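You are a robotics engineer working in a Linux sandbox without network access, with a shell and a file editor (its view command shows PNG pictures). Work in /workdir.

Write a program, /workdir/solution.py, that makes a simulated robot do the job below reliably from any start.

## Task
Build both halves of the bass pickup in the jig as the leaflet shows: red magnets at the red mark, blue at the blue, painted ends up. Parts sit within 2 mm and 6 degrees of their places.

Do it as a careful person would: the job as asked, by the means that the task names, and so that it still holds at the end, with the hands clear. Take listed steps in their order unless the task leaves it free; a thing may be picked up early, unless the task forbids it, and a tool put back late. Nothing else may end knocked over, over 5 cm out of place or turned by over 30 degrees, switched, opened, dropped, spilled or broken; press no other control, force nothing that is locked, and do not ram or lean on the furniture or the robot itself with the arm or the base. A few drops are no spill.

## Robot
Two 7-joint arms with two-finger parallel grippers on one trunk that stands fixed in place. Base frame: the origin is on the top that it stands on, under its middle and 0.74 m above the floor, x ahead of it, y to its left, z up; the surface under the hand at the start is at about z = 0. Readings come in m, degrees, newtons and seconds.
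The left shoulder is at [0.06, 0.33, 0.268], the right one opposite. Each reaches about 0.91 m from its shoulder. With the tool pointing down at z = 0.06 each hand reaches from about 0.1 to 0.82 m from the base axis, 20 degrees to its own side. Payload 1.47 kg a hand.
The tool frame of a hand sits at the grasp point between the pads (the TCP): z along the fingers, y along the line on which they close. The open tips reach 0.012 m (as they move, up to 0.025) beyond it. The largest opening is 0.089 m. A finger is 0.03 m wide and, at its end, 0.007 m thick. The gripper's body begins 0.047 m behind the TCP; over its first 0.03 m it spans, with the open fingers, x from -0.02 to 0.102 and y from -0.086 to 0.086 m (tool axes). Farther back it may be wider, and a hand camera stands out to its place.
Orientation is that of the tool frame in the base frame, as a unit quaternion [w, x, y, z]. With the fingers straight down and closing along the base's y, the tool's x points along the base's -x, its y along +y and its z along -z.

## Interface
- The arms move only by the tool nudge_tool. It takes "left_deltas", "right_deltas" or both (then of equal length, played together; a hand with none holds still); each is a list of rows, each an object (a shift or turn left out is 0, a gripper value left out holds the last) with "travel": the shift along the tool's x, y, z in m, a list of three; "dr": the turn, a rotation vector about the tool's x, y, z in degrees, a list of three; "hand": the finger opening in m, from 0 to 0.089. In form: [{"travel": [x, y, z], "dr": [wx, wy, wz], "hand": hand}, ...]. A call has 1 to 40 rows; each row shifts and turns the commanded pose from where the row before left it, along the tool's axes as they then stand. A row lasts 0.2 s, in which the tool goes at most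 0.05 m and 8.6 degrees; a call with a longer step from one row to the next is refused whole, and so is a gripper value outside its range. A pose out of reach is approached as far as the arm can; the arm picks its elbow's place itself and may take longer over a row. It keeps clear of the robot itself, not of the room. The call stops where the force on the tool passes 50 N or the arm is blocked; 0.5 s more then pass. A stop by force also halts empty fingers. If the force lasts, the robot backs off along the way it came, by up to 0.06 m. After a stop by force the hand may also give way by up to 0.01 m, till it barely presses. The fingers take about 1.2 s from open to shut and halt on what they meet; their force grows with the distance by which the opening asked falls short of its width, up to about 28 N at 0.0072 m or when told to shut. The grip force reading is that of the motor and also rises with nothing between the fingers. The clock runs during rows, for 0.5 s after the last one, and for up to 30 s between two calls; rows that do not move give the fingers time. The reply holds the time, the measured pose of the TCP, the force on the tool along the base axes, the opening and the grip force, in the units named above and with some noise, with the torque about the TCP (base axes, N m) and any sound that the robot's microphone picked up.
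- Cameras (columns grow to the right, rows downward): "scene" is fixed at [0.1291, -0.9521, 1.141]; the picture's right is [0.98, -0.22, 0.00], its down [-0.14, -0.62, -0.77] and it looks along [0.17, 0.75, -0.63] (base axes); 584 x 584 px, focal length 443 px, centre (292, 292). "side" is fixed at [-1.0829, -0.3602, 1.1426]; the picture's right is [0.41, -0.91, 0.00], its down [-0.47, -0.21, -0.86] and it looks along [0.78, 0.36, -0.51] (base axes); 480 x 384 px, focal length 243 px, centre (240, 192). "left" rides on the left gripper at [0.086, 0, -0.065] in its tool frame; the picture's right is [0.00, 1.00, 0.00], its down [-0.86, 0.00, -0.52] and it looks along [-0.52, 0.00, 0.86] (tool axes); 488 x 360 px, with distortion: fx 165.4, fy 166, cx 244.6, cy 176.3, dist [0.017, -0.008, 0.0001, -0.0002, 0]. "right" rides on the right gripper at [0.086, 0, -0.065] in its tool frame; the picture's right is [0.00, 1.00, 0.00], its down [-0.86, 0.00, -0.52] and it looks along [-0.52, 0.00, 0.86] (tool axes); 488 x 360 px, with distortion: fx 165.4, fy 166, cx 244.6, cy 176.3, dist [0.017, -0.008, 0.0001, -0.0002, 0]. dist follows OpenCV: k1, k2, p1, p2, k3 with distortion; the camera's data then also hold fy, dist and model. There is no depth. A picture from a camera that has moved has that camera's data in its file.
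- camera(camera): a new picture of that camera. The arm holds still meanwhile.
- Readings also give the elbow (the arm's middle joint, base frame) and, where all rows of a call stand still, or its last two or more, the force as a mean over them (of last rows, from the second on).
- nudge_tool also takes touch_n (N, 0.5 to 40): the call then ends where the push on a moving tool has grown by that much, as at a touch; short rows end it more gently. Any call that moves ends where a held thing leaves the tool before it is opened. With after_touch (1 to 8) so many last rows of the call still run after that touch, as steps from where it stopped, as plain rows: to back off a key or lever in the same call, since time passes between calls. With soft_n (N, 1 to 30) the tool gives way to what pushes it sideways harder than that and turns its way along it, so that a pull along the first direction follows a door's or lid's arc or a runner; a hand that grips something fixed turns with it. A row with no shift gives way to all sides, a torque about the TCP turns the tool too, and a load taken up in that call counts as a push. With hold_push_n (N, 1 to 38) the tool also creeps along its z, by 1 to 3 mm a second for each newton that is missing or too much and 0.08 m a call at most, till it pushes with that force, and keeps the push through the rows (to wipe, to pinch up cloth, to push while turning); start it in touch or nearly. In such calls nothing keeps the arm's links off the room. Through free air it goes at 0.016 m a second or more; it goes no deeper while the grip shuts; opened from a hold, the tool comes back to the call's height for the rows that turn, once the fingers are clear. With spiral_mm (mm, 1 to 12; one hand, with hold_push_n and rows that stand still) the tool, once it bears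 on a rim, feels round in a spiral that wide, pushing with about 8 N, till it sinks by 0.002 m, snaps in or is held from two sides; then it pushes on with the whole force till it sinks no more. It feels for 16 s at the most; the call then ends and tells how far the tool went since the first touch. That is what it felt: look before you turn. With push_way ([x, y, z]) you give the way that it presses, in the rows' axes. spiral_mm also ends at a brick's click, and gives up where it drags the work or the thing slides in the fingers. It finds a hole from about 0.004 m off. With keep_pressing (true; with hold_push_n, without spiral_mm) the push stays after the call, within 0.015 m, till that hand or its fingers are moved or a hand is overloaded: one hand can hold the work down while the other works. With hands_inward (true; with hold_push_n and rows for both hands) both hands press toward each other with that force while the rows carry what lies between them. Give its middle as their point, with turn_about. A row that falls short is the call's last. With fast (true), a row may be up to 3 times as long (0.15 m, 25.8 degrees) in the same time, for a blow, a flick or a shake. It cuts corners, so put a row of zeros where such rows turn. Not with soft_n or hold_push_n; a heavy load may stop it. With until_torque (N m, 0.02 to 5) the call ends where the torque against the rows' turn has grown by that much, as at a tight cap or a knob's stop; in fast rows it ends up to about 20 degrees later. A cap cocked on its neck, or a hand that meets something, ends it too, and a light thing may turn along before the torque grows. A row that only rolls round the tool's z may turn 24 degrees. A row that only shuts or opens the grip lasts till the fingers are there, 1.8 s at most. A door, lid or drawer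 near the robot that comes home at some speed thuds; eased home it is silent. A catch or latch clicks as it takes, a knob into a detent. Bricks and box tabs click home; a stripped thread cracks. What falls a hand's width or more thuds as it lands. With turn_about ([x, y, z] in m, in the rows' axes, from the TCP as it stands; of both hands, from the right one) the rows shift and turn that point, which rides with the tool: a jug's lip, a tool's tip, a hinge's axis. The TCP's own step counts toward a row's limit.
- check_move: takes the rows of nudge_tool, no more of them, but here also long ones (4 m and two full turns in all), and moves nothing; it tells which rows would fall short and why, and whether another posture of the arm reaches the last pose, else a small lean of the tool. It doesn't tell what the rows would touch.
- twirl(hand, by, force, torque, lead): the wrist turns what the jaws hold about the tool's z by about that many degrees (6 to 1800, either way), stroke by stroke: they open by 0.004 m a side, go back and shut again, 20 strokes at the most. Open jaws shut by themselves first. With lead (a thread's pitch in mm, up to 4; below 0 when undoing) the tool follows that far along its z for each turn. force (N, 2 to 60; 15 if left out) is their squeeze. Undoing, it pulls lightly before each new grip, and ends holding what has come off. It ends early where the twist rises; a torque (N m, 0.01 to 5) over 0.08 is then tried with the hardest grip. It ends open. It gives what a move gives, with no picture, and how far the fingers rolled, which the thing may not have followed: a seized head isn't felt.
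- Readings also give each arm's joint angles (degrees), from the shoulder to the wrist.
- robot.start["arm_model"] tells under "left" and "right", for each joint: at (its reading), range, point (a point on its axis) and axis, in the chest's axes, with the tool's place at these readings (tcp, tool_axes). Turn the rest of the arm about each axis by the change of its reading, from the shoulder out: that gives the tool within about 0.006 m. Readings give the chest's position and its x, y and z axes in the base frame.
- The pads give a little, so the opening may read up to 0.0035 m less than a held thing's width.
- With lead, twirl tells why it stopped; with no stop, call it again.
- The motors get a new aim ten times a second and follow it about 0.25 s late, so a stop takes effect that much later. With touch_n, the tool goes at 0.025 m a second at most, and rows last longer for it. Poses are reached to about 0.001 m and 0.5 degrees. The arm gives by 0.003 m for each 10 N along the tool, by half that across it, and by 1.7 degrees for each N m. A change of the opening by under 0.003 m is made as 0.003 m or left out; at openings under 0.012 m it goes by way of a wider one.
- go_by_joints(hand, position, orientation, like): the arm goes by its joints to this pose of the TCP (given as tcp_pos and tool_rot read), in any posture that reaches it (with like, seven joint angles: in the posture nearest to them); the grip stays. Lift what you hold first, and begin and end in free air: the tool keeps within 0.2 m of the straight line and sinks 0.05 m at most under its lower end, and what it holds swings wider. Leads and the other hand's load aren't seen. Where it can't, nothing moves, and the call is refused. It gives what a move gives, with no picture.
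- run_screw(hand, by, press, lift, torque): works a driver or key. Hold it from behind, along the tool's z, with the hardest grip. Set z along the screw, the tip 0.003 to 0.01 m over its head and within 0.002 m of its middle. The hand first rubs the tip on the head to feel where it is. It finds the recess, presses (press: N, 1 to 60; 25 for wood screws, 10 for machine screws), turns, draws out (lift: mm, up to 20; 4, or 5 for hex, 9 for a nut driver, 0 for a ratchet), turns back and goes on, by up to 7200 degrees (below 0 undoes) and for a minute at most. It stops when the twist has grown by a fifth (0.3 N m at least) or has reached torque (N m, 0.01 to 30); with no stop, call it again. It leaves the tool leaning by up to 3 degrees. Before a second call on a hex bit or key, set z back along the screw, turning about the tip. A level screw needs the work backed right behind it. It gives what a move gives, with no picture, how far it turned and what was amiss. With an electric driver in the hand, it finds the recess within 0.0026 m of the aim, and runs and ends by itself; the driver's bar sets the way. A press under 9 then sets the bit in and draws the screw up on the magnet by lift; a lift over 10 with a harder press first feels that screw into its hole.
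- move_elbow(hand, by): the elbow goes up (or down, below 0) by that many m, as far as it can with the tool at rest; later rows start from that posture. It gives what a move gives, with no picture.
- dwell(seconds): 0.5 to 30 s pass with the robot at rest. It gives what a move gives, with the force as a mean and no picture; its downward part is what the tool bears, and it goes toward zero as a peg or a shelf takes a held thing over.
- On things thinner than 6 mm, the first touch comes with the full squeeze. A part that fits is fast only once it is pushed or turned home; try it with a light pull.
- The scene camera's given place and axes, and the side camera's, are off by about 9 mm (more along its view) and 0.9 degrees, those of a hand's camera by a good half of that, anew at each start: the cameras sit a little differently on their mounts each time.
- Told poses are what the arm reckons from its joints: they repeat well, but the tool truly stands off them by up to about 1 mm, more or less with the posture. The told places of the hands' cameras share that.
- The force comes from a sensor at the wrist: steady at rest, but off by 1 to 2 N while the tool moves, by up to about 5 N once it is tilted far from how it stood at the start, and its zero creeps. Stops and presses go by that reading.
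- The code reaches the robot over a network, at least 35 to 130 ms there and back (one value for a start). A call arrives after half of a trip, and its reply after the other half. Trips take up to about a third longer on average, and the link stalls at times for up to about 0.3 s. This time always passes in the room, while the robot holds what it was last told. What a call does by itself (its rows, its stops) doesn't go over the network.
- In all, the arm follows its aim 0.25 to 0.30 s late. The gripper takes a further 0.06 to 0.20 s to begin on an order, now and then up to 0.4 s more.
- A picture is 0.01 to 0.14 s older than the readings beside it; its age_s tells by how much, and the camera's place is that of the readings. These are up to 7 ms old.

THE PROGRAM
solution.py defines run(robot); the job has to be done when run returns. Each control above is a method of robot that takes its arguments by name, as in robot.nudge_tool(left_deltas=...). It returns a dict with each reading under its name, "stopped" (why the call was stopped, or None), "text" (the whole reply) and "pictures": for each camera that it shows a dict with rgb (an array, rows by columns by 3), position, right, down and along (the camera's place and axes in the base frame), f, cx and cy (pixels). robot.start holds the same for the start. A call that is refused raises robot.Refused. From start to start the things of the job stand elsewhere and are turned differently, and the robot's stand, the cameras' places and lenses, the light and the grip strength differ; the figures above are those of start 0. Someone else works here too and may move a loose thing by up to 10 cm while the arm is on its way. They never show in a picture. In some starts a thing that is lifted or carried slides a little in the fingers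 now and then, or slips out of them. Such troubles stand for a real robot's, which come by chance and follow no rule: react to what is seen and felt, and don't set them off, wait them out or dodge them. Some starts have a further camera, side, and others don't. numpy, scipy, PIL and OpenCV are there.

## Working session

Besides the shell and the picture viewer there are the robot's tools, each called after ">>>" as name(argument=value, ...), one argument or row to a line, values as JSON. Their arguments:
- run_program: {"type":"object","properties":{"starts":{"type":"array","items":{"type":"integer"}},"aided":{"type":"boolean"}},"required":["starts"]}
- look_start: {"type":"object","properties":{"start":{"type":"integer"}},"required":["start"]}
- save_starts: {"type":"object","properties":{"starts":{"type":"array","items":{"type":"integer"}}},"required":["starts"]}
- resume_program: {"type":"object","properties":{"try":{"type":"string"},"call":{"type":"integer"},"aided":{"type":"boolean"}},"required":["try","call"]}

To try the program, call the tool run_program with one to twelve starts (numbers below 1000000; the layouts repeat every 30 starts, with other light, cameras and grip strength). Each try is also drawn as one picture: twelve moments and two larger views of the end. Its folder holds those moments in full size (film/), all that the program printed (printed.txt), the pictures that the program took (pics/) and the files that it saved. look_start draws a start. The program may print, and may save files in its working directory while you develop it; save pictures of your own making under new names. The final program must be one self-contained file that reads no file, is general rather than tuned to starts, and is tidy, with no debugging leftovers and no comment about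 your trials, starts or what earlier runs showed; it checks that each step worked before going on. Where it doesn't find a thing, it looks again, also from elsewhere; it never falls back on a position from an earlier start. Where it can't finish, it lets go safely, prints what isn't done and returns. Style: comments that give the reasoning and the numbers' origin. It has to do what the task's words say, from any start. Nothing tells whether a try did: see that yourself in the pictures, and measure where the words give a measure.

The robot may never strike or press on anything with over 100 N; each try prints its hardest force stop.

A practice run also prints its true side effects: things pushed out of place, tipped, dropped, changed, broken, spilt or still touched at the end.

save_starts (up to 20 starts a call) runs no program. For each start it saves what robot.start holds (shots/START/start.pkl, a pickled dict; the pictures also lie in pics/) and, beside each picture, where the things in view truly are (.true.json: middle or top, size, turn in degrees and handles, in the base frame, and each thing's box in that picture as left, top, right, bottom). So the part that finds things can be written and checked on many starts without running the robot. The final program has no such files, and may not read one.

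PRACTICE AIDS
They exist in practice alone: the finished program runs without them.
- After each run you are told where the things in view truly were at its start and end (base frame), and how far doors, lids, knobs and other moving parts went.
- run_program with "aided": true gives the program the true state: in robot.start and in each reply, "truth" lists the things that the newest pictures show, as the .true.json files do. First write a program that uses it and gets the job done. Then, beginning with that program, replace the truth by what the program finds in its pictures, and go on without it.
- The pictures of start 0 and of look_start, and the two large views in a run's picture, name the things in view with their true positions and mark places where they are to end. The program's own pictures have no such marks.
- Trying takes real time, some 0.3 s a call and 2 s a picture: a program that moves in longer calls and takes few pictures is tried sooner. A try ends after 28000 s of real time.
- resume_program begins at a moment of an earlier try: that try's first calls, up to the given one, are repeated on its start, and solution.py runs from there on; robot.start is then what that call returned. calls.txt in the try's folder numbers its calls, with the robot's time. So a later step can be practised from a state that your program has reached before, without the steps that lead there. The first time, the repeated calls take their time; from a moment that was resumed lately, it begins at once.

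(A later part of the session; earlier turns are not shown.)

```bash
cd /workdir; cut -c1-330 runs/006_start1/printed.txt | sed 's/right hand would fall short//; s/(1 is at the shoulder)//' | head -135
```

```text
right go [ 0.33 -0.5   0.15] err [-0.2  0.3  1.2] [0.   0.   0.11] f [-0.1  0.   0. ] w 0.0887 None t 3.0 [] [44.0, -66.4, -65.7, 148.2, -57.6, 81.9, -165.0]
zero [ 329.9 -499.8  150.1] [0.   0.   0.11] [ 0.1  0.1 -0.1] 0.0887 4.7 None 0.1
zero [ 329.9 -499.8  150.2] [0.   0.   0.11] [ 0.1  0.2 -0.2] 0.0887 5.5 None 0.0
zero [ 329.9 -499.8  150.2] [0.   0.   0.11] [0.  0.1 0. ] 0.0887 6.3 None 0.0
zero [ 329.9 -499.8  150.2] [0.   0.   0.11] [ 0.1  0.2 -0.1] 0.0887 7.2 None 0.1
dwell [ 329.9 -499.8  150.2] [0.   0.   0.11] [ 0.1  0.2 -0.2] 0.0887 8.8 None 0.0
dwell [ 329.9 -499.8  150.2] [0.   0.   0.11] [ 0.   0.1 -0.1] 0.0887 10.3 None 0.0
dwell [ 329.9 -499.8  150.2] [0.   0.   0.11] [ 0.   0.1 -0.2] 0.0887 11.9 None 0.1
y0.0003 [ 329.9 -499.8  150.2] [0.   0.   0.11] [ 0.   0.1 -0.2] 0.0887 12.7 None 0.1
y0.0003 [ 329.9 -499.8  150.2] [0.   0.   0.11] [ 0.   0.2 -0.2] 0.0887 13.6 None 0.1
y0.0003 [ 330.7 -498.7  150. ] [0.   0.   0.11] [ 0.   0.  -0.3] 0.0887 14.4 None 0.1
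y0.0003 [ 330.7 -498.7  150. ] [0.   0.   0.11] [ 0.   0.3 -0.4] 0.0887 15.3 None 0.0
y0.001 [ 330.4 -497.4  149.9] [0. 0. 0.] [ 0.1  0.2 -0.3] 0.0887 16.1 None 0.0
y0.001 [ 330.1 -496.6  150. ] [0. 0. 0.] [ 0.2  0.1 -0.3] 0.0887 16.9 None 0.0
y0.001 [ 329.9 -495.4  150. ] [0.   0.   0.11] [ 0.  -0.1 -0.3] 0.0887 17.8 None 0.1
y0.001 [ 330.6 -494.3  150.2] [0.   0.   0.11] [-0.2 -0.1 -0.2] 0.0887 18.6 None 0.1
y-0.0003 [ 330.6 -494.3  150.1] [0.   0.   0.11] [ 0.  -0.1 -0.1] 0.0887 19.5 None 0.0
y-0.0003 [ 329.9 -495.5  149.8] [0.   0.   0.11] [-0.2 -0.3 -0.3] 0.0887 20.3 None 0.1
y-0.0003 [ 329.9 -495.4  149.8] [0.   0.   0.11] [-0.1 -0.2 -0.3] 0.0887 21.2 None 0.1
y-0.0003 [ 329.9 -495.4  149.8] [0.   0.   0.11] [-0.1 -0.2 -0.2] 0.0887 22.0 None 0.1
y-0.001 [ 330.  -496.7  149.9] [0.   0.   0.11] [-0.1 -0.3 -0.2] 0.0887 22.8 None 0.0
y-0.001 [ 330.4 -497.5  150.1] [0.   0.   0.11] [ 0.  -0.2 -0.4] 0.0887 23.7 None 0.1
y-0.001 [ 330.6 -498.8  149.6] [0.   0.   0.11] [ 0.   0.  -0.2] 0.0887 24.6 None 0.0
y-0.001 [ 330.8 -499.7  150.9] [0.   0.   0.11] [ 0.3  0.1 -0.2] 0.0887 25.5 None 0.1
x [ 329.7 -499.9  150.7] [0.   0.   0.11] [ 0.3 -0.1  0.2] 0.0887 26.3 None 0.1
x [ 329.7 -500.   150.7] [0.   0.   0.11] [ 0.2 -0.1  0.1] 0.0887 27.1 None 0.1
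x [ 329.7 -500.   150.7] [0.   0.   0.11] [ 0.4 -0.1  0.2] 0.0887 28.0 None 0.1
x [ 329.7 -500.   150.7] [0.   0.   0.11] [ 0.3 -0.1  0.1] 0.0887 28.8 None 0.0
rx [ 329.3 -500.2  150.6] [0.   0.   0.11] [0.  0.1 0.4] 0.0887 29.7 None 0.0
rx [ 328.9 -499.9  150.4] [ 0.46 -0.11  0.  ] [0. 0. 0.] 0.0887 30.6 None 0.0
rx [ 328.9 -500.   150.4] [ 0.46 -0.11  0.  ] [ 0.   0.  -0.1] 0.0887 31.4 None 0.0
rx [ 328.9 -500.   150.4] [ 0.46 -0.11  0.  ] [-0.1  0.1 -0.1] 0.0887 32.2 None 0.1
right go [ 0.33 -0.5   0.06] err [ 0.   0.1 -0.1] [0.46 0.   0.  ] f [0.1 0.  0.1] w 0.0887 None t 33.5 [] [47.5, -64.9, -83.5, 152.8, -72.8, 70.8, -161.1]
right go [ 0.33 -0.5   0.06] err [ 0.  -0.1  0.6] [0.   0.23 0.  ] f [0.1 0.2 0.1] w 0.0887 None t 34.4 [] [47.6, -65.0, -83.4, 152.4, -72.2, 71.1, -161.5]
right go [ 0.33 -0.5   0.06] err [ 0.  -0.1 -0.4] [-0.23 -0.34  0.  ] f [0.1 0.1 0.6] w 0.0887 None t 35.2 [] [47.1, -65.2, -83.7, 152.7, -72.7, 70.6, -161.6]
right go [ 0.33 -0.5   0.06] err [ 0.1 -0.1 -0.3] [0.   0.23 0.  ] f [0.  0.  0.3] w 0.0887 None t 36.0 [] [47.6, -64.9, -83.7, 152.5, -72.4, 70.9, -161.5]
right go [ 0.33 -0.5   0.06] err [ 0.  -0.1  0.7] [0.   0.23 0.  ] f [-0.1  0.2  0.1] w 0.0887 None t 36.9 [] [47.6, -64.9, -83.4, 152.5, -72.2, 71.0, -161.5]
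w0.089 [ 330.  -500.1   60.7] [0.   0.23 0.  ] [-0.1  0.3  0.1] 0.0887 37.7 None 0.1
right go [ 0.33  -0.5    0.033] err [-0.1 -0.3 -0.3] [ 0.11 -0.23  0.11] f [-0.1  0.1  0.8] w 0.0887 None t 38.5 [] [49.5, -64.4, -89.7, 152.9, -77.6, 67.4, -159.9]
touch [ 330.2 -500.8   19.8] [ 0.34 -0.23  0.11] [0.1 0.2 2.4] 0.0887 42.4 stopped in row 16 (right hand): the force on the tool changed by as much as was asked; the commanded pose now lies on the row's line, as far along as the tool got 0.6
clock: 42.4
dwell [ 330.1 -500.1   19.8] [ 0.34 -0.23  0.11] [ 0.1 -0.2  2.3] 0.0887 43.5 None 0.4
back [ 330.  -500.1   20.2] [ 0.34 -0.23  0.11] [-0.1  0.1  1.8] 0.0887 44.3 None 0.2
back [ 330.2 -500.1   20.9] [ 0.23 -0.23  0.11] [-0.1 -0.1  1.4] 0.0887 45.2 None 0.1
right go [ 0.33 -0.5   0.04] err [ 0.   0.4 -0.1] [-0.11 -0.23 -0.46] f [-0.2 -0.1  0.2] w 0.0887 None t 46.0 [] [48.7, -64.0, -88.2, 153.0, -76.0, 67.6, -160.9]
w0.06 [ 330.  -499.7   39.9] [-0.11 -0.23 -0.46] [0.  0.  0.1] 0.0601 47.4 None 0.0
right go [ 0.33  -0.5    0.033] err [ 0.1 -0.7 -0.1] [0.   0.34 0.23] f [-0.3  0.2  0.1] w 0.0601 None t 48.3 [] [50.0, -63.6, -89.8, 152.5, -76.8, 67.1, -160.0]
touch [ 329.9 -500.6   20.9] [0.   0.23 0.11] [0.3 0.1 0.6] 0.0601 51.7 stopped in row 14 (right hand): the force on the tool changed by as much as was asked; the commanded pose now lies on the row's line, as far along as the tool got 0.1
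clock: 51.7
dwell [ 329.9 -500.6   20.9] [0.   0.34 0.11] [0.3 0.3 0.4] 0.0601 52.8 None 0.0
back [ 329.9 -500.6   20.9] [0.   0.34 0.11] [0.4 0.3 0.3] 0.0601 53.6 None 0.1
back [ 329.7 -500.7   22. ] [0.   0.34 0.11] [-0.1  0.2 -0.1] 0.0601 54.5 None 0.1
right go [ 0.33 -0.5   0.04] err [-0.3  0.3  0. ] [-0.11 -0.23  0.11] f [ 0.   0.1 -0.3] w 0.0601 None t 55.3 [] [48.6, -63.4, -88.1, 153.1, -75.6, 67.0, -160.7]
w0.045 [ 329.7 -499.7   39.9] [-0.11 -0.23  0.11] [ 0.1 -0.1 -0.3] 0.045 56.5 None 0.0
right go [ 0.33  -0.5    0.033] err [ 0.4  0.4 -0.2] [0.   0.34 0.23] f [-0.3 -0.3  0.2] w 0.045 None t 57.3 [] [50.0, -63.0, -89.8, 152.6, -76.5, 66.6, -160.0]
touch [ 330.9 -499.9   23.5] [0.   0.23 0.23] [-0.2 -0.2  0.8] 0.045 60.4 stopped in row 12 (right hand): the force on the tool changed by as much as was asked; the commanded pose now lies on the row's line, as far along as the tool got 0.1
clock: 60.4
dwell [ 330.9 -500.    23.5] [0.   0.23 0.11] [-0.1 -0.2  0.5] 0.045 61.5 None 0.1
back [ 330.9 -500.    23.5] [0.   0.23 0.11] [ 0.1 -0.1  0.5] 0.045 62.3 None 0.2
back [ 330.7 -500.3   24.5] [0.   0.23 0.23] [0.  0.2 0.2] 0.045 63.2 None 0.1
right go [ 0.33 -0.5   0.04] err [0.  0.3 0.4] [ 0.   -0.23 -0.23] f [ 0.1 -0.2 -0.1] w 0.045 None t 64.0 [] [48.6, -62.9, -88.1, 153.1, -75.4, 66.6, -161.1]
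w0.035 [ 330.1 -499.5   40.3] [ 0.11 -0.23 -0.23] [-0.1  0.  -0.1] 0.0347 65.0 None 0.2
right go [ 0.33  -0.5    0.033] err [-0.5  0.4 -0.8] [ 0.   -0.11 -0.11] f [ 0.4 -0.2  0.2] w 0.0347 None t 65.9 [] [49.6, -62.6, -89.9, 153.0, -76.7, 65.8, -160.4]
touch [ 329.6 -500.7   24.5] [ 0.   -0.11 -0.11] [ 0.1 -0.2  0.4] 0.0347 68.7 stopped in row 11 (right hand): the force on the tool changed by as much as was asked; the commanded pose now lies on the row's line, as far along as the tool got 0.1
clock: 68.7
dwell [ 329.5 -500.7   24.5] [ 0.   -0.11 -0.11] [ 0.  -0.1  0.5] 0.0347 70.0 None 0.1
back [ 329.5 -500.7   24.5] [ 0.   -0.11 -0.11] [ 0.  -0.1  0.5] 0.0347 70.8 None 0.0
back [ 329.6 -500.7   25.4] [ 0.   -0.11 -0.11] [-0.1 -0.4  0.2] 0.0347 71.6 None 0.0
right go [ 0.33 -0.5   0.04] err [-0.3  0.9 -0.1] [0.23 0.23 0.23] f [ 0.2  0.  -0.1] w 0.0347 None t 72.5 [] [49.0, -62.0, -88.0, 153.0, -74.9, 66.4, -160.4]
w0.026 [ 329.7 -499.4   40.1] [0.23 0.23 0.34] [0. 0. 0.] 0.026 73.7 None 0.0
right go [ 0.33  -0.5    0.033] err [-0.3 -0.4 -0.1] [-0.46 -0.11 -0.23] f [-0.1  0.   0.4] w 0.026 None t 74.5 [] [49.4, -62.4, -89.9, 152.7, -76.1, 65.4, -161.1]
touch [ 330.4 -500.3   25. ] [-0.23 -0.11 -0.23] [-0.1 -0.2  0.4] 0.026 77.3 stopped in row 11 (right hand): the force on the tool changed by as much as was asked; the commanded pose now lies on the row's line, as far along as the tool got 0.2
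clock: 77.3
dwell [ 330.4 -500.2   25. ] [-0.34 -0.11 -0.23] [-0.1 -0.4  0.2] 0.026 78.4 None 0.1
back [ 330.4 -500.2   25. ] [-0.34 -0.11 -0.23] [-0.2 -0.4  0.2] 0.026 79.2 None 0.1
back [ 330.4 -500.1   25.9] [-0.34 -0.23 -0.23] [ 0.1 -0.1 -0.2] 0.026 80.1 None 0.0
right go [ 0.33 -0.5   0.04] err [-0.2  0.   0.2] [ 0.23  0.23 -0.23] f [ 0.1  0.5 -0.1] w 0.026 None t 80.9 [] [49.1, -61.6, -88.1, 152.9, -74.7, 66.1, -161.0]
w0.016 [ 329.9 -500.    40. ] [0.23 0.23 0.  ] [ 0.5 -0.1 -0.3] 0.0161 82.0 None 0.1
right go [ 0.33  -0.5    0.033] err [-0.2 -0.2 -0.2] [ 0.11 -0.11  0.11] f [ 0.1 -0.2 -0.1] w 0.0161 None t 82.8 [] [49.5, -61.6, -89.9, 153.0, -76.3, 64.9, -160.5]
touch [ 329.8 -500.3   25.3] [ 0.11 -0.23  0.  ] [0.3 0.1 0.4] 0.0161 85.6 stopped in row 11 (right hand): the force on the tool changed by as much as was asked; the commanded pose now lies on the row's line, as far along as the tool got 0.0
clock: 85.6
dwell [ 329.7 -500.3   25.3] [ 0.11 -0.23  0.  ] [ 0.2 -0.2  0.4] 0.0161 86.7 None 0.1
back [ 329.7 -500.3   25.3] [ 0.11 -0.23  0.  ] [ 0.2 -0.1  0.4] 0.0161 87.5 None 0.0
back [ 329.6 -500.    26.2] [ 0.11 -0.23  0.  ] [0.1 0.  0. ] 0.0161 88.3 None 0.1
right go [ 0.33 -0.5   0.04] err [ 0.5  0.2 -0.3] [-0.23  0.34  0.  ] f [0.1 0.2 0.3] w 0.0161 None t 89.2 [] [49.3, -61.3, -88.4, 152.6, -74.2, 65.7, -161.1]
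w0.008 [ 330.5 -500.    39.8] [-0.23  0.34  0.  ] [-0.1  0.2  0.1] 0.0081 90.4 None 0.0
right go [ 0.33  -0.5    0.033] err [-0.2 -0.2  0.4] [ 0.   -0.23  0.11] f [ 0.1 -0.1  0.2] w 0.0081 None t 91.2 [] [49.4, -61.2, -89.8, 153.0, -75.9, 64.5, -160.6]
touch [ 330.3 -500.2   24.9] [ 0.23 -0.11  0.  ] [ 0.5 -0.3  0.7] 0.0081 94.0 stopped in row 11 (right hand): the force on the tool changed by as much as was asked; the commanded pose now lies on the row's line, as far along as the tool got 0.1
clock: 94.0
dwell [ 330.2 -500.2   24.9] [ 0.23 -0.23  0.11] [ 0.5 -0.6  0.6] 0.0081 95.1 None 0.1
back [ 330.2 -500.2   24.9] [ 0.23 -0.23  0.11] [ 0.3 -0.3  0.6] 0.0081 95.9 None 0.0
back [ 329.9 -500.4   25.8] [ 0.23 -0.23  0.11] [ 0.  -0.1  0.2] 0.0081 96.8 None 0.0
right go [ 0.33 -0.5   0.04] err [-0.2  0.3  0.4] [-0.34 -0.11  0.11] f [ 0.1 -0.1  0.1] w 0.0081 None t 97.6 [] [48.6, -61.0, -88.2, 152.9, -74.1, 65.0, -161.5]
w0.0 [ 329.8 -499.7   40.3] [-0.34 -0.11  0.11] [ 0.2 -0.1  0.1] 0.0 98.6 None 22.2
right go [ 0.33  -0.5    0.033] err [ 0.1  0.4 -0.2] [0.34 0.34 0.11] f [ 0.3 -0.3  0. ] w 0.0 None t 99.5 [] [50.0, -60.4, -89.9, 152.9, -75.6, 64.4, -160.3]
touch [ 330.8 -499.8   24.2] [0.34 0.34 0.11] [-0.5  0.   0.4] 0.0 102.3 stopped in row 11 (right hand): the force on the tool changed by as much as was asked; the commanded pose now lies on the row's line, as far along as the tool got 22.5
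clock: 102.3
dwell [ 330.8 -499.8   24.2] [0.34 0.34 0.11] [-0.3  0.   0.3] 0.0 103.4 None 22.4
back [ 330.8 -499.8   24.2] [0.34 0.34 0.11] [-0.3  0.   0.3] 0.0 104.2 None 22.9
back [ 330.9 -499.9   25.2] [0.34 0.34 0.11] [ 0.  -0.1  0. ] 0.0 105.1 None 22.4
right go [ 0.33 -0.5   0.04] err [-0.5 -0.1  0.2] [-0.23 -0.23 -0.34] f [-0.1  0.2  0.2] w 0.0 None t 105.9 [] [48.4, -60.6, -88.2, 153.1, -74.1, 64.5, -161.9]
right go [ 0.3  -0.4   0.15] err [ 0.   0.7 -0.2] [0.23 0.   0.11] f [ 0.  -0.2 -0.2] w 0.0 None t 107.3 [] [41.9, -67.3, -53.4, 160.9, -49.1, 79.4, -153.4]
[0.19, -0.465] 45 : row 2, 3 (row 2: joint 2, 7 at its end ; short by 0.118 m and 0.0 degrees; another posture of the arm reaches the last pose)
[0.19, -0.465] 0 : row 3 (row 3: joint 2, 7 at its end ; short by 0.02 m and 0.0 degrees; another posture of the arm reaches the last pose)
[0.19, -0.465] -45 every row is in reach
[0.19, -0.465] -90 every row is in reach
[0.19, -0.465] -135 every row is in reach
[0.19, -0.465] -180 every row is in reach
[0.19, -0.465] -225 every row is in reach
[0.19, -0.465] -270 every row is in reach
[0.199, -0.357] 45 : row 3 (row 3: joint 2, 7 at its end ; short by 0.111 m and 0.0 degrees; another posture of the arm reaches the last pose)
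[0.199, -0.357] 0 : row 2, 3 (row 2: the arm would meet the robot's body; short by 0.033 m and 0.0 degrees; no clear posture reaches the last pose from here; it does with the tool turned by [0.0, 30.0, 0.0] degrees about the base axes)
[0.199, -0.357] -45 : row 3 (row 3: the arm would meet the robot's body; short by 0.09 m and 0.0 degrees; no clear posture reaches the last pose from here; it does with the tool turned by [-11.0, 11.0, 0.0] degrees about the base axes)
[0.199, -0.357] -90 : row 3 (row 3: joint 2, 4 at its end ; short by 0.066 m and 0.0 degrees; another posture of the arm reaches the last pose)
[0.199, -0.357] -135 : row 3 (row 3: joint 2, 4 at its end ; short by 0.066 m and 0.0 degrees; another posture of the arm reaches the last pose)
[0.199, -0.357] -180 : row 3 (row 3: joint 2, 4 at its end ; short by 0.066 m and 0.0 degrees; another posture of the arm reaches the last pose)
[0.199, -0.357] -225 : row 3 (row 3: joint 2, 4 at its end ; short by 0.066 m and 0.0 degrees; another posture of the arm reaches the last pose)
[0.199, -0.357] -270 : row 3 (row 3: joint 2, 4 at its end ; short by 0.066 m and 0.0 degrees; another posture of the arm reaches the last pose)
[0.186, -0.341] 45 : row 3 (row 3: joint 2, 7 at its end ; short by 0.101 m and 0.0 degrees; no clear posture reaches the last pose from here; it does with the tool turned by [-11.0, 11.0, 0.0] degrees about the base axes)
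[0.186, -0.341] 0 : row 2, 3 (row 2: the arm would meet the robot's body; short by 0.052 m and 0.0 degrees; no clear posture reaches the last pose from here; it does with the tool turned by [0.0, 30.0, 0.0] degrees about the base axes)
[0.186, -0.341] -45 : row 3 (row 3: joint 2, 4 at its end ; short by 0.082 m and 0.0 degrees; no clear posture reaches the last pose from here; it does with the tool turned by [-11.0, 11.0, 0.0] degrees about the base axes)
[0.186, -0.341] -90 : row 3 (row 3: the arm would meet the robot's body; short by 0.101 m and 0.0 degrees; no clear posture reaches the last pose from here; it does with the tool turned by [0.0, 15.0, 0.0] degrees about the base axes)
[0.186, -0.341] -135 : row 3 (row 3: joint 2, 4 at its end ; short by 0.082 m and 0.0 degrees; no clear posture reaches the last pose from here; it does with the tool turned by [11.0, 11.0, 0.0] degrees about the base axes)
[0.186, -0.341] -180 : row 3 (row 3: the arm would meet the robot's body; short by 0.111 m and 0.0 degrees; no clear posture reaches the last pose from here; it does with the tool turned by [-11.0, 11.0, 0.0] degrees about the base axes)
[0.186, -0.341] -225 : row 3 (row 3: joint 2, 4 at its end ; short by 0.082 m and 0.0 degrees; another posture of the arm reaches the last pose)
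[0.186, -0.341] -270 : row 3 (row 3: joint 2, 4 at its end ; short by 0.082 m and 0.0 degrees; no clear posture reaches the last pose from here; it does with the tool turned by [0.0, 15.0, 0.0] degrees about the base axes)
[0.234, -0.402] 45 : row 2, 3 (row 2: joint 2, 7 at its end ; short by 0.034 m and 0.0 degrees; another posture of the arm reaches the last pose)
[0.234, -0.402] 0 every row is in reach
[0.234, -0.402] -45 every row is in reach
[0.234, -0.402] -90 every row is in reach
[0.234, -0.402] -135 every row is in reach
[0.234, -0.402] -180 every row is in reach
[0.234, -0.402] -225 every row is in reach
[0.234, -0.402] -270 every row is in reach
[0.19, -0.27] 45 : row 2, 3 (row 2: the arm would meet the robot's body; short by 0.02 m and 0.0 degrees; no clear posture reaches the last pose from here; it does with the tool turned by [-21.0, 21.0, 0.0] degrees about the base axes)
```

```bash
cd /workdir; cat > base.py <<'E'
import numpy as np, cv2, pickle, time
from scipy.spatial.transform import Rotation as Rot

def qmat(q): return Rot.from_quat([q[1],q[2],q[3],q[0]]).as_matrix()
def mquat(R):
    q=Rot.from_matrix(R).as_quat(); return [float(q[3]),float(q[0]),float(q[1]),float(q[2])]
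DOWN=np.diag([-1.,1,-1])
def Rz(a): return Rot.from_euler('z',a,degrees=True).as_matrix()
def down(yaw=0,pitch=0): return Rz(yaw)@DOWN@Rot.from_euler('y',pitch,degrees=True).as_matrix()
def tip(w): return 0.0253-0.055+np.sqrt(0.055**2-((w-0.017)/2)**2)
class Arm:
    def __init__(s,robot,side):
        s.r=robot; s.side=side; s.take(robot.start); s.log=[]; s.cp=s.p.copy(); s.cR=s.R.copy()
    def take(s,o):
        s.o=o; s.p=np.array(o[s.side+'_tcp_pos']); s.R=qmat(o[s.side+'_tool_rot']); s.f=np.array(o[s.side+'_contact_force']); s.w=o[s.side+'_gripper_width']
    def rows(s,p,R,hand=None,step=0.04,ang=8):
        p=np.array(p,float); rv=Rot.from_matrix(s.cR.T@R).as_rotvec()
        n=int(max(1,np.ceil(np.linalg.norm(p-s.cp)/step),np.ceil(np.degrees(np.linalg.norm(rv))/ang)))
        rows=[]
        for i in range(n):
            Ri=s.cR@Rot.from_rotvec(rv*i/n).as_matrix()
            r={'travel':(Ri.T@(p-s.cp)/n).tolist(),'dr':np.degrees(rv/n).tolist()}
            if hand is not None: r['hand']=hand
            rows.append(r)
        return rows
    def nudge(s,rows,**k):
        o=s.r.nudge_tool(**{s.side+'_deltas':rows},**k); s.take(o); return o
    def go(s,p,R=None,hand=None,step=0.04,**k):
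        R=s.cR if R is None else R; p=np.array(p,float); p0=s.cp
        o=s.nudge(s.rows(p,R,hand,step),**k)
        s.cp=p; s.cR=R
        if o['stopped']:
            d=(p-p0)/(np.linalg.norm(p-p0)+1e-9); s.cp=p0+d*((s.p-p0)@d)
        s.st('go %s err %s %s'%(np.round(p*1000,1),np.round((s.p-p)*1000,1),np.round(np.degrees(Rot.from_matrix(R.T@s.R).as_rotvec()),2)))
        return o
    def st(s,t):
        o=s.o
        extra=[l for l in o['text'].split('\n') if not l.startswith(('left_','right_','chest','clock','left joints','right joints'))]
        print(s.side,t,'p',np.round(s.p*1000,1),'f',s.f,'w',s.w,'gf',o[s.side+'_finger_force'],'t',o['clock'],(o['stopped'] or '')[:70],extra)
    def grip(s,w):
        s.nudge([{'hand':w}]); s.st('grip')
    def pic(s,tag=''):
        o=s.r.camera(camera=s.side); s.log.append((tag,s.o,o)); s.truth=o.get('truth'); return o['pictures'][s.side]
E
cat > ex3.py <<'E'
def run(robot):
    L=Arm(robot,'left'); R=Arm(robot,'right')
    T=robot.start['truth']
    def get(n): return [t for t in T if t['name']==n]
    R.go([0.3,-0.5,0.25],down(0))
    j=np.array(get('pickup jig')[0]['centre'])
    def around(A,c,tag,yaws,z,offs):
        for y in yaws:
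            for o,zz in zip(offs,z):
                Rt=down(y); A.go(np.r_[c[:2],zz]-Rt[:,0]*o,Rt); A.pic(tag)
    L.go([0.3,0.05,0.25],down(0))
    around(L,j,'jig',(0,-60,-120,-180,-240,-300),(0.11,0.06),(0.05,0.02))
    L.go(np.r_[j[:2],0.12])
    c=np.array(get('brass base plate')[1]['centre'])
    around(L,c,'plate',(-270,-180,-90,0),(0.05,),(0.06,))
    c=np.array(get('wound coil')[0]['centre'])
    around(L,c,'coil',(0,-90,-180,-270),(0.06,0.045),(0.08,0.0))
    c=np.array(get('pickup cover')[0]['centre'])
    around(L,c,'cover',(-270,-180,-90,0),(0.05,0.035),(0.07,0.0))
    L.go([0.3,0.2,0.2],down(0))
    c=np.array([0.28,-0.3,0])
    around(R,c,'stand',(0,-90,-180,-270),(0.07,),(0.02,))
    pickle.dump((L.log,R.log),open('log.pkl','wb'))
E
cat base.py ex3.py > solution.py
```

```text
(no output)
```

>>> run_program(
  starts=[1],
  aided=true,
)

```text
start 1: the program ran to its end; ended at 80 s after 76 calls; force stops 0; side effects: none; picture: runs/007_start1/film.png
truly, at the start (base frame, m): pickup jig middle [0.221, -0.093, 0.012], turned -36.0 degrees; brass base plate middle [0.209, 0.18, 0.017], turned -87.0 degrees; wound coil middle [0.272, 0.154, 0.016], turned -90.0 degrees; pickup cover middle [0.248, 0.296, 0.007], turned 132.0 degrees; north pole magnet middle [0.19, -0.27, 0.004], turned -82.0 degrees; north pole magnet middle [0.234, -0.284, 0.022], turned -90.0 degrees; north pole magnet middle [0.286, -0.316, 0.022], turned -90.0 degrees; north pole magnet middle [0.315, -0.307, 0.01], turned -3.0 degrees; brass base plate middle [0.209, 0.09, 0.017], turned -92.0 degrees; wound coil middle [0.343, 0.164, 0.016], turned 10.0 degrees; pickup cover middle [0.337, 0.09, 0.015], turned -96.0 degrees; south pole magnet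 middle [0.286, -0.252, 0.022], turned -90.0 degrees; south pole magnet middle [0.314, -0.256, 0.01], turned 72.0 degrees; south pole magnet middle [0.234, -0.316, 0.022], turned -90.0 degrees; south pole magnet middle [0.234, -0.348, 0.022], turned -90.0 degrees; pickup leaflet middle [0.497, -0.086, 0.133], turned -89.0 degrees
truly, at the end (base frame, m): pickup jig middle [0.22, -0.092, 0.012], turned -36.0 degrees; brass base plate middle [0.209, 0.18, 0.017], turned -87.0 degrees; wound coil middle [0.272, 0.154, 0.016], turned -90.0 degrees; pickup cover middle [0.248, 0.296, 0.007], turned 132.0 degrees; north pole magnet middle [0.168, -0.217, 0.004], turned 108.0 degrees; north pole magnet middle [0.328, -0.276, 0.022], turned 91.0 degrees; north pole magnet middle [0.27, -0.257, 0.022], turned 121.0 degrees; north pole magnet middle [0.394, -0.336, 0.004], turned 0.0 degrees; brass base plate middle [0.209, 0.09, 0.017], turned -92.0 degrees; wound coil middle [0.343, 0.164, 0.016], turned 10.0 degrees; pickup cover middle [0.337, 0.09, 0.015], turned -96.0 degrees; south pole magnet middle [0.289, -0.319, 0.022], turned 117.0 degrees; south pole magnet middle [0.368, -0.258, 0.004], turned 126.0 degrees; south pole magnet middle [0.325, -0.245, 0.022], turned 70.0 degrees; south pole magnet middle [0.312, -0.212, 0.022], turned 87.0 degrees; magnet stand middle [0.3, -0.266, 0.009], turned 106.0 degrees
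f [-0.2 -0.8  0. ] w 0.0887 gf 0.0 t 45.5  []
left go [272. 154.  45.] err [ -12.3 -428.7  -14.9] [  0.35  -0.18 175.18] p [ 259.7 -274.7   30.1] f [ 1.5 -0.6  2.3] w 0.0887 gf 0.1 t 46.9  []
left go [272. 234.  60.] err [  -6.5 -588.5  -16.9] [ -0.25   0.25 175.7 ] p [ 265.5 -354.5   43.1] f [-0.3 -0.8 -0.4] w 0.0887 gf 0.1 t 50.0  []
left go [272. 154.  45.] err [ -17.  -431.7  -10.7] [  0.62   0.87 175.21] p [ 255.  -277.7   34.3] f [-4.9 -5.3  7. ] w 0.0893 gf 0.1 t 51.3  []
left go [248. 366.  50.] err [  25.9 -717.8  -19.7] [ -0.74   0.25 175.38] p [ 273.9 -351.8   30.3] f [-1.7  1.   2.2] w 0.0887 gf 0.9 t 52.6  ['left hand out of reach, approached as far as the arm can: row 3 (row 3: joint 7 at its end (1 is at the shoulder); short by 0.028 m and 0.0 degrees)']
left go [248. 296.  35.] err [  20.8 -584.3   -5. ] [  1.12  -0.37 175.38] p [ 268.8 -288.3   30. ] f [ 1.1 -8.3 18.3] w 0.0893 gf 1.0 t 53.7  []
left go [178. 296.  50.] err [ 160.2 -572.6  -19.9] [ -0.     0.18 175.41] p [ 338.2 -276.6   30.1] f [ 0.3 -0.7  3.2] w 0.0893 gf 0.8 t 56.8  []
left go [248. 296.  35.] err [  26.  -580.9   -5.2] [  0.18   0.7  175.18] p [ 274.  -284.9   29.8] f [ 6.2 -1.1 20.7] w 0.0896 gf 1.7 t 57.9  []
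left go [248. 226.  50.] err [  14.6 -438.9  -19.9] [  0.     0.   175.22] p [ 262.6 -212.9   30.1] f [-0.3 -0.8  2.9] w 0.0887 gf 0.2 t 61.0  []
left go [248. 296.  35.] err [  20.1 -578.9   -5.3] [ -0.25  -0.   175.22] p [ 268.1 -282.9   29.7] f [-1.6  9.8 25.3] w 0.0893 gf 1.0 t 62.1  []
left go [318. 296.  50.] err [-119.6 -584.2  -20.2] [ -0.35   0.53 175.76] p [ 198.4 -288.2   29.8] f [ 0.9 -0.3  3.5] w 0.0893 gf 0.7 t 65.2  []
left go [248. 296.  35.] err [  12.5 -583.4   -5.5] [  0.18  -1.06 175.87] p [ 260.5 -287.4   29.5] f [-9.8 -0.1 22.5] w 0.0899 gf 2.3 t 66.4  []
left go [300. 200. 200.] err [ -91.7 -391.4  -22.5] [ -0.35   0.   175.41] p [ 208.3 -191.4  177.5] f [-0.2 -0.1  0. ] w 0.0887 gf 0.1 t 68.1  []
right go [ 300. -300.   70.] err [0.5 0.2 0.3] [0.   0.   0.11] p [ 300.5 -299.8   70.3] f [ 0.  -0.2 -0.2] w 0.0887 gf 0.1 t 70.9  []
right go [ 280. -320.   70.] err [0.1 0.6 0. ] [ 0.08 -0.24  0.16] p [ 280.1 -319.4   70. ] f [0.  0.5 0.1] w 0.0887 gf 0.1 t 74.0  []
right go [ 260. -300.   70.] err [ 0.4 -0.1  0.4] [-0.34 -0.11 -0.11] p [ 260.4 -300.1   70.4] f [ 0.3 -0.1  0.2] w 0.0887 gf 0.1 t 77.1  []
right go [ 280. -280.   70.] err [ 0.7  0.2 -0.3] [-0.08  0.08  0.  ] p [ 280.7 -279.8   69.7] f [-0.2  0.3  0. ] w 0.0887 gf 0.0 t 80.2  []
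```

```bash
cd /workdir; cut -c1-420 runs/007_start1/printed.txt | head -22
```

```text
right go [ 300. -500.  250.] err [0.5 0.7 0.6] [0. 0. 0.] p [ 300.5 -499.3  250.6] f [ 0.  -0.1  0. ] w 0.0887 gf 0.1 t 3.0  []
left go [300.  50. 250.] err [ 0.  -0.2  0.5] [0. 0. 0.] p [300.   49.8 250.5] f [ 0.1 -0.1  0. ] w 0.0887 gf 0.1 t 4.5  []
left go [271. -93. 110.] err [0.7 0.7 0.3] [0. 0. 0.] p [271.7 -92.3 110.3] f [-0.2 -0.1  0. ] w 0.0887 gf 0.0 t 7.1  []
left go [241. -93.  60.] err [0.6 0.9 0.9] [-0.11  0.    0.  ] p [241.6 -92.1  60.9] f [-0.1 -0.3  0.1] w 0.0887 gf 0.1 t 8.2  []
left go [ 246.  -136.3  110. ] err [0.2 0.3 0.3] [-0.06 -0.1   0.26] p [ 246.2 -136.   110.3] f [ 0.1 -0.5 -0.5] w 0.0887 gf 0.1 t 10.6  []
left go [ 231.  -110.3   60. ] err [0.2 0.5 0.9] [ 0.04 -0.16  0.1 ] p [ 231.2 -109.8   60.9] f [ 0.1 -0.3 -0.1] w 0.0887 gf 0.0 t 11.7  []
left go [ 196.  -136.3  110. ] err [ 3.8  2.  -0.9] [ 0.02 -0.26 -2.93] p [ 199.8 -134.3  109.1] f [-0.1 -0.1  0.1] w 0.0887 gf 0.1 t 14.0  ['left hand out of reach, approached as far as the arm can: row 8 (row 8: joint 7 at its end (1 is at the shoulder); short by 0.003 m and 3.0 degrees)']
left go [ 211.  -110.3   60. ] err [ -7.3 -10.2  23.3] [ 0.06 -0.1  -2.93] p [ 203.7 -120.5   83.3] f [ 0.  -0.1 -0.3] w 0.0887 gf 0.0 t 15.1  ['left hand out of reach, approached as far as the arm can: row 2 (row 2: joint 7 at its end (1 is at the shoulder); short by 0.029 m and 0.0 degrees)']
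left go [171. -93. 110.] err [ 32.  -27.9 -27.8] [  0.     0.   -62.93] p [ 203.  -120.9   82.2] f [-0.4 -0.4 -0.1] w 0.0887 gf 0.1 t 16.9  ['left hand out of reach, approached as far as the arm can: row 1 (row 1: joint 7 at its end (1 is at the shoulder); short by 0.008 m and 8.0 degrees)']
left go [201. -93.  60.] err [  5.6 -22.   12.3] [  0.    0.  -63.5] p [ 206.6 -115.    72.3] f [ 0.3 -0.2  0.3] w 0.0887 gf 0.0 t 17.8  ['left hand out of reach, approached as far as the arm can: row 1 (row 1: joint 7 at its end (1 is at the shoulder); short by 0.017 m and 0.0 degrees)']
left go [196.  -49.7 110. ] err [ 10.2 -65.4 -37.6] [ 1.2000e-01 -7.0000e-02 -1.2344e+02] p [ 206.2 -115.1   72.4] f [ 0.1 -0.2  0.2] w 0.0887 gf 0.1 t 18.7  ['left hand out of reach, approached as far as the arm can: row 1 (row 1: joint 7 at its end (1 is at the shoulder); short by 0.008 m and 8.0 degrees)']
left go [211.  -75.7  60. ] err [ -1.1 -34.2   3.6] [  -0.     -0.   -123.85] p [ 209.9 -109.9   63.6] f [ 0.   0.1 -0.1] w 0.0887 gf 0.1 t 19.6  ['left hand out of reach, approached as far as the arm can: row 1 (row 1: joint 7 at its end (1 is at the shoulder); short by 0.018 m and 0.0 degrees)']
left go [246.  -49.7 110. ] err [-36.3 -60.3 -46.4] [6.0000e-02 2.4000e-01 1.7615e+02] p [ 209.7 -110.    63.6] f [ 0.   0.  -0.6] w 0.0887 gf 0.1 t 20.5  ['left hand out of reach, approached as far as the arm can: row 1 (row 1: joint 7 at its end (1 is at the shoulder); short by 0.008 m and 8.0 degrees)']
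left go [231.  -75.7  60. ] err [-17.9 -29.4  -5.3] [ -0.59   0.67 175.57] p [ 213.1 -105.1   54.7] f [ 0.1 -0.4 -0.2] w 0.0887 gf 0.0 t 21.4  ['left hand out of reach, approached as far as the arm can: row 1 (row 1: joint 7 at its end (1 is at the shoulder); short by 0.018 m and 0.0 degrees)']
left go [221. -93. 120.] err [ 0.3  6.  -5.1] [ -0.26   0.46 175.58] p [221.3 -87.  114.9] f [-0.5 -0.4 -0.1] w 0.0887 gf 0.1 t 22.5  []
left go [209. 150.  50.] err [  45.1 -477.4   -7.7] [-6.2000e-01  1.2000e-01  1.7554e+02] p [ 254.1 -327.4   42.3] f [-0.2 -0.5  0.2] w 0.0887 gf 0.2 t 25.4  []
left go [149.  90.  50.] err [ 158.6 -353.7   -5.9] [ -0.18  -0.7  175.53] p [ 307.6 -263.7   44.1] f [ 0.  -0.6 -0.1] w 0.0887 gf 0.1 t 29.3  []
left go [209.  30.  50.] err [  33.9 -238.7   -6. ] [3.7000e-01 1.2000e-01 1.7554e+02] p [ 242.9 -208.7   44. ] f [ 0.  -0.1 -0.3] w 0.0887 gf 0.1 t 32.5  []
left go [269.  90.  50.] err [ -80.4 -363.3   -6.2] [  0.18   0.53 175.41] p [ 188.6 -273.3   43.8] f [ 0.  -0.1 -0.4] w 0.0887 gf 0.1 t 35.7  []
left go [352. 154.  60.] err [-173.  -435.5  -15.5] [  0.18   0.53 175.64] p [ 179.  -281.5   44.5] f [-0.1 -0.5 -0.1] w 0.0887 gf 0.1 t 36.6  ["left hand out of reach, approached as far as the arm can: row 1 (row 1: the arm would meet the robot's body; short by 0.023 m and 0.0 degrees)"]
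left go [272. 154.  45.] err [ -12.7 -428.7  -14.7] [  0.35   0.35 175.64] p [ 259.3 -274.7   30.3] f [-0.2 -0.7  0.2] w 0.0887 gf 0.1 t 37.9  []
left go [272.  74.  60.] err [ -19.4 -268.6  -15.5] [ 6.2000e-01 -1.2000e-01  1.7554e+02] p [ 252.6 -194.6   44.5] f [ 0.1 -0.3 -0.4] w 0.0887 gf 0.0 t 41.1  []
```

```bash
cd /workdir; cat > kin_test.py <<'E'
from base import *
d=pickle.load(open('shots/1/start.pkl','rb'))
class Kin:
    def __init__(s,m):
        s.at=np.array(m['at']); s.lim=np.array(m['range']); s.pt=np.array(m['point'])+[0,0,.268]; s.ax=np.array(m['axis']); s.ax/=np.linalg.norm(s.ax,axis=1)[:,None]
        s.tcp=np.array(m['tcp'])+[0,0,.268]; s.R=np.array(m['tool_axes']).T
    def fk(s,q):
        R=np.eye(3);t=np.zeros(3);P=[];A=[]
        Rs=Rot.from_rotvec(s.ax*np.radians(q-s.at)[:,None]).as_matrix()
        for i in range(7):
            P.append(R@s.pt[i]+t);A.append(R@s.ax[i])
            t=t+R@(s.pt[i]-Rs[i]@s.pt[i]);R=R@Rs[i]
        p=R@s.tcp+t;P=np.array(P);A=np.array(A)
        return p,R@s.R,np.vstack([np.cross(A,p-P).T,A.T]),P
    def ik(s,p,R,q):
        for i in range(60):
            pp,RR,J,P=s.fk(q); e=np.r_[p-pp,Rot.from_matrix(R@RR.T).as_rotvec()*.2]; J[3:]*=.2
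            if np.linalg.norm(e)<2e-4: return q
            dq=np.degrees(J.T@np.linalg.solve(J@J.T+1e-4*np.eye(6),e)); dq*=min(1,20/abs(dq).max())
            q=np.clip(q+dq,s.lim[:,0],s.lim[:,1])
K={a:Kin(d['arm_model'][a]) for a in('left','right')}
print(K['right'].fk(np.array([52.6, -51.2, -65.5, 172.3, -60.5, 54.7, -135.5]))[:2])
rng=np.random.default_rng(0)
np.set_printoptions(suppress=True,precision=0,linewidth=200)
k=K['right']
for p in ([0.2,-0.37,0.035],[0.22,-0.33,0.035]):
    S=[]
    for i in range(150):
        q=k.ik(np.array(p),down(-120),rng.uniform(k.lim[:,0],k.lim[:,1]))
        if q is not None:
            P=k.fk(q)[3]; S.append(np.r_[q,np.minimum(q-k.lim[:,0],k.lim[:,1]-q)[:6].min(),P[3]*1000,P[5]*1000])
    S=np.array(S); S=S[S[:,10]>300]; print(p); print(S[np.argsort(-S[:,7])][:14])
k=K['left']
for tilt in (0,8):
  for r in np.arange(0.69,0.78,0.01):
    dirv=np.array([0.2,-0.98,0]); R=Rot.from_rotvec(np.cross([0,0,-1],dirv)*np.radians(tilt)).as_matrix()@down(0)
    q=k.ik(np.array([0.06,0.33,0.03])+dirv*r,R,np.array([75,40,0,80,0,50,-100.]))
    print(tilt,round(r,2),q)
E
python3 kin_test.py
```

```text
(array([ 0.28637357, -0.3158777 ,  0.05530985]), array([[-0.99997695,  0.00662217,  0.00197166],
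       [ 0.00661899,  0.99997713, -0.00173582],
       [-0.00198281, -0.00172353, -0.99999691]]))
[0.2, -0.37, 0.035]
[[ -72.  -12.   46.  165. -158.  -25.   73.   16.   87. -292.  562.  252. -425.  282.]
 [ 106.   13. -133.  166. -157.  -25.   72.   15.   88. -290.  562.  251. -427.  282.]
 [ -76.  -14.   49.  166. -156.  -25.   69.   15.   90. -286.  561.  248. -429.  282.]
 [  49.  -15.  -52.  166.  152.  -26.  144.   15.   61. -392.  559.  269. -339.  282.]
 [  57.  -20.  -56.  168.  144.  -28.  155.   13.   58. -413.  554.  262. -327.  282.]
 [ -94.  -23.   59.  169. -138.  -31.   45.   12.  111. -242.  548.  220. -443.  282.]
 [ -98.  -28.   62.  170. -131.  -34.   37.   11.  123. -221.  538.  209. -445.  282.]
 [  69.  -31.  -63.  171.  128.  -36.  175.   10.   56. -469.  531.  244. -308.  282.]
 [ 122.   10. -145.  165. -166.  -24.   84.    9.   82. -308.  564.  262. -414.  282.]
 [  74.  -40.  -68.  173.  120.  -43. -175.    8.   60. -511.  504.  232. -301.  282.]
 [  19.   -9.  -30.  164.  169.  -24.  120.    6.   68. -355.  565.  276. -371.  282.]
 [  66.   62. -104.  176. -107.  -63.   11.    5.  208. -119.  417.  175. -442.  282.]
 [  65.   68. -102.  176. -104.  -69.    9.    5.  221. -109.  386.  172. -441.  282.]
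 [  65.   69. -102.  176. -103.  -70.    8.    5.  222. -108.  382.  172. -441.  282.]]
[0.22, -0.33, 0.035]
[[ -71.  -13.   60.  163. -153.  -26.   83.   18.   90. -276.  559.  281. -376.  282.]
 [ 113.   11. -123.  163. -158.  -25.   89.   17.   89. -286.  561.  285. -369.  282.]
 [ -75.  -15.   62.  164. -149.  -27.   78.   17.   91. -266.  557.  276. -381.  282.]
 [  82.  -21.  -65.  166.  139.  -30.  175.   15.   95. -420.  549.  263. -268.  282.]
 [ -86.  -27.   67.  167. -132.  -33.   55.   14.  101. -214.  539.  253. -399.  282.]
 [ -92.   29.  112.  168.  129.  -35. -172.   13.  103. -455.  535.  249. -260.  282.]
 [ -94.  -44.   73.  171. -116.  -47.   38.   10.  124. -144.  491.  230. -405.  282.]
 [ -81.   60.  102.  173.  106.  -62. -149.    8.  149. -567.  425.  219. -254.  282.]
 [  51.   -7.  -45.  162.  167.  -24.  138.    8.   88. -354.  563.  292. -307.  282.]
 [ 100.  -68.  -80.  173.  103.  -69. -147.    8.  159. -585.  386.  216. -254.  282.]
 [-102.  -82.   83.  174.  -98.  -82.   24.    7.  172.  -58.  317.  212. -406.  282.]
 [ 132.    7. -137.  162. -168.  -24.  104.    7.   88. -308.  564.  293. -352.  282.]
 [ -27.   -5.   25.  161. -174.  -24.  112.    1.   87. -319.  564.  295. -341.  282.]]
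0 0.69 [  78.   58.    1.   61.   -1.   61. -101.]
0 0.7 [  78.   62.    1.   55.   -1.   63. -101.]
0 0.71 [  78.   66.    1.   47.   -1.   67. -101.]
0 0.72 [  78.   71.    1.   37.   -1.   71. -101.]
0 0.73 None
0 0.74 None
0 0.75 None
0 0.76 None
0 0.77 None
0 0.78 None
8 0.69 [  78.   51.    1.   76.   -1.   45. -101.]
8 0.7 [  78.   54.    1.   72.   -1.   46. -101.]
8 0.71 [  78.   56.    1.   68.   -1.   48. -101.]
8 0.72 [  78.   59.    1.   63.   -1.   51. -101.]
8 0.73 [  78.   62.    1.   57.   -1.   53. -101.]
8 0.74 [  78.   65.    1.   51.   -1.   56. -101.]
8 0.75 [  78.   70.    1.   42.   -1.   60. -101.]
8 0.76 None
8 0.77 None
8 0.78 None
```

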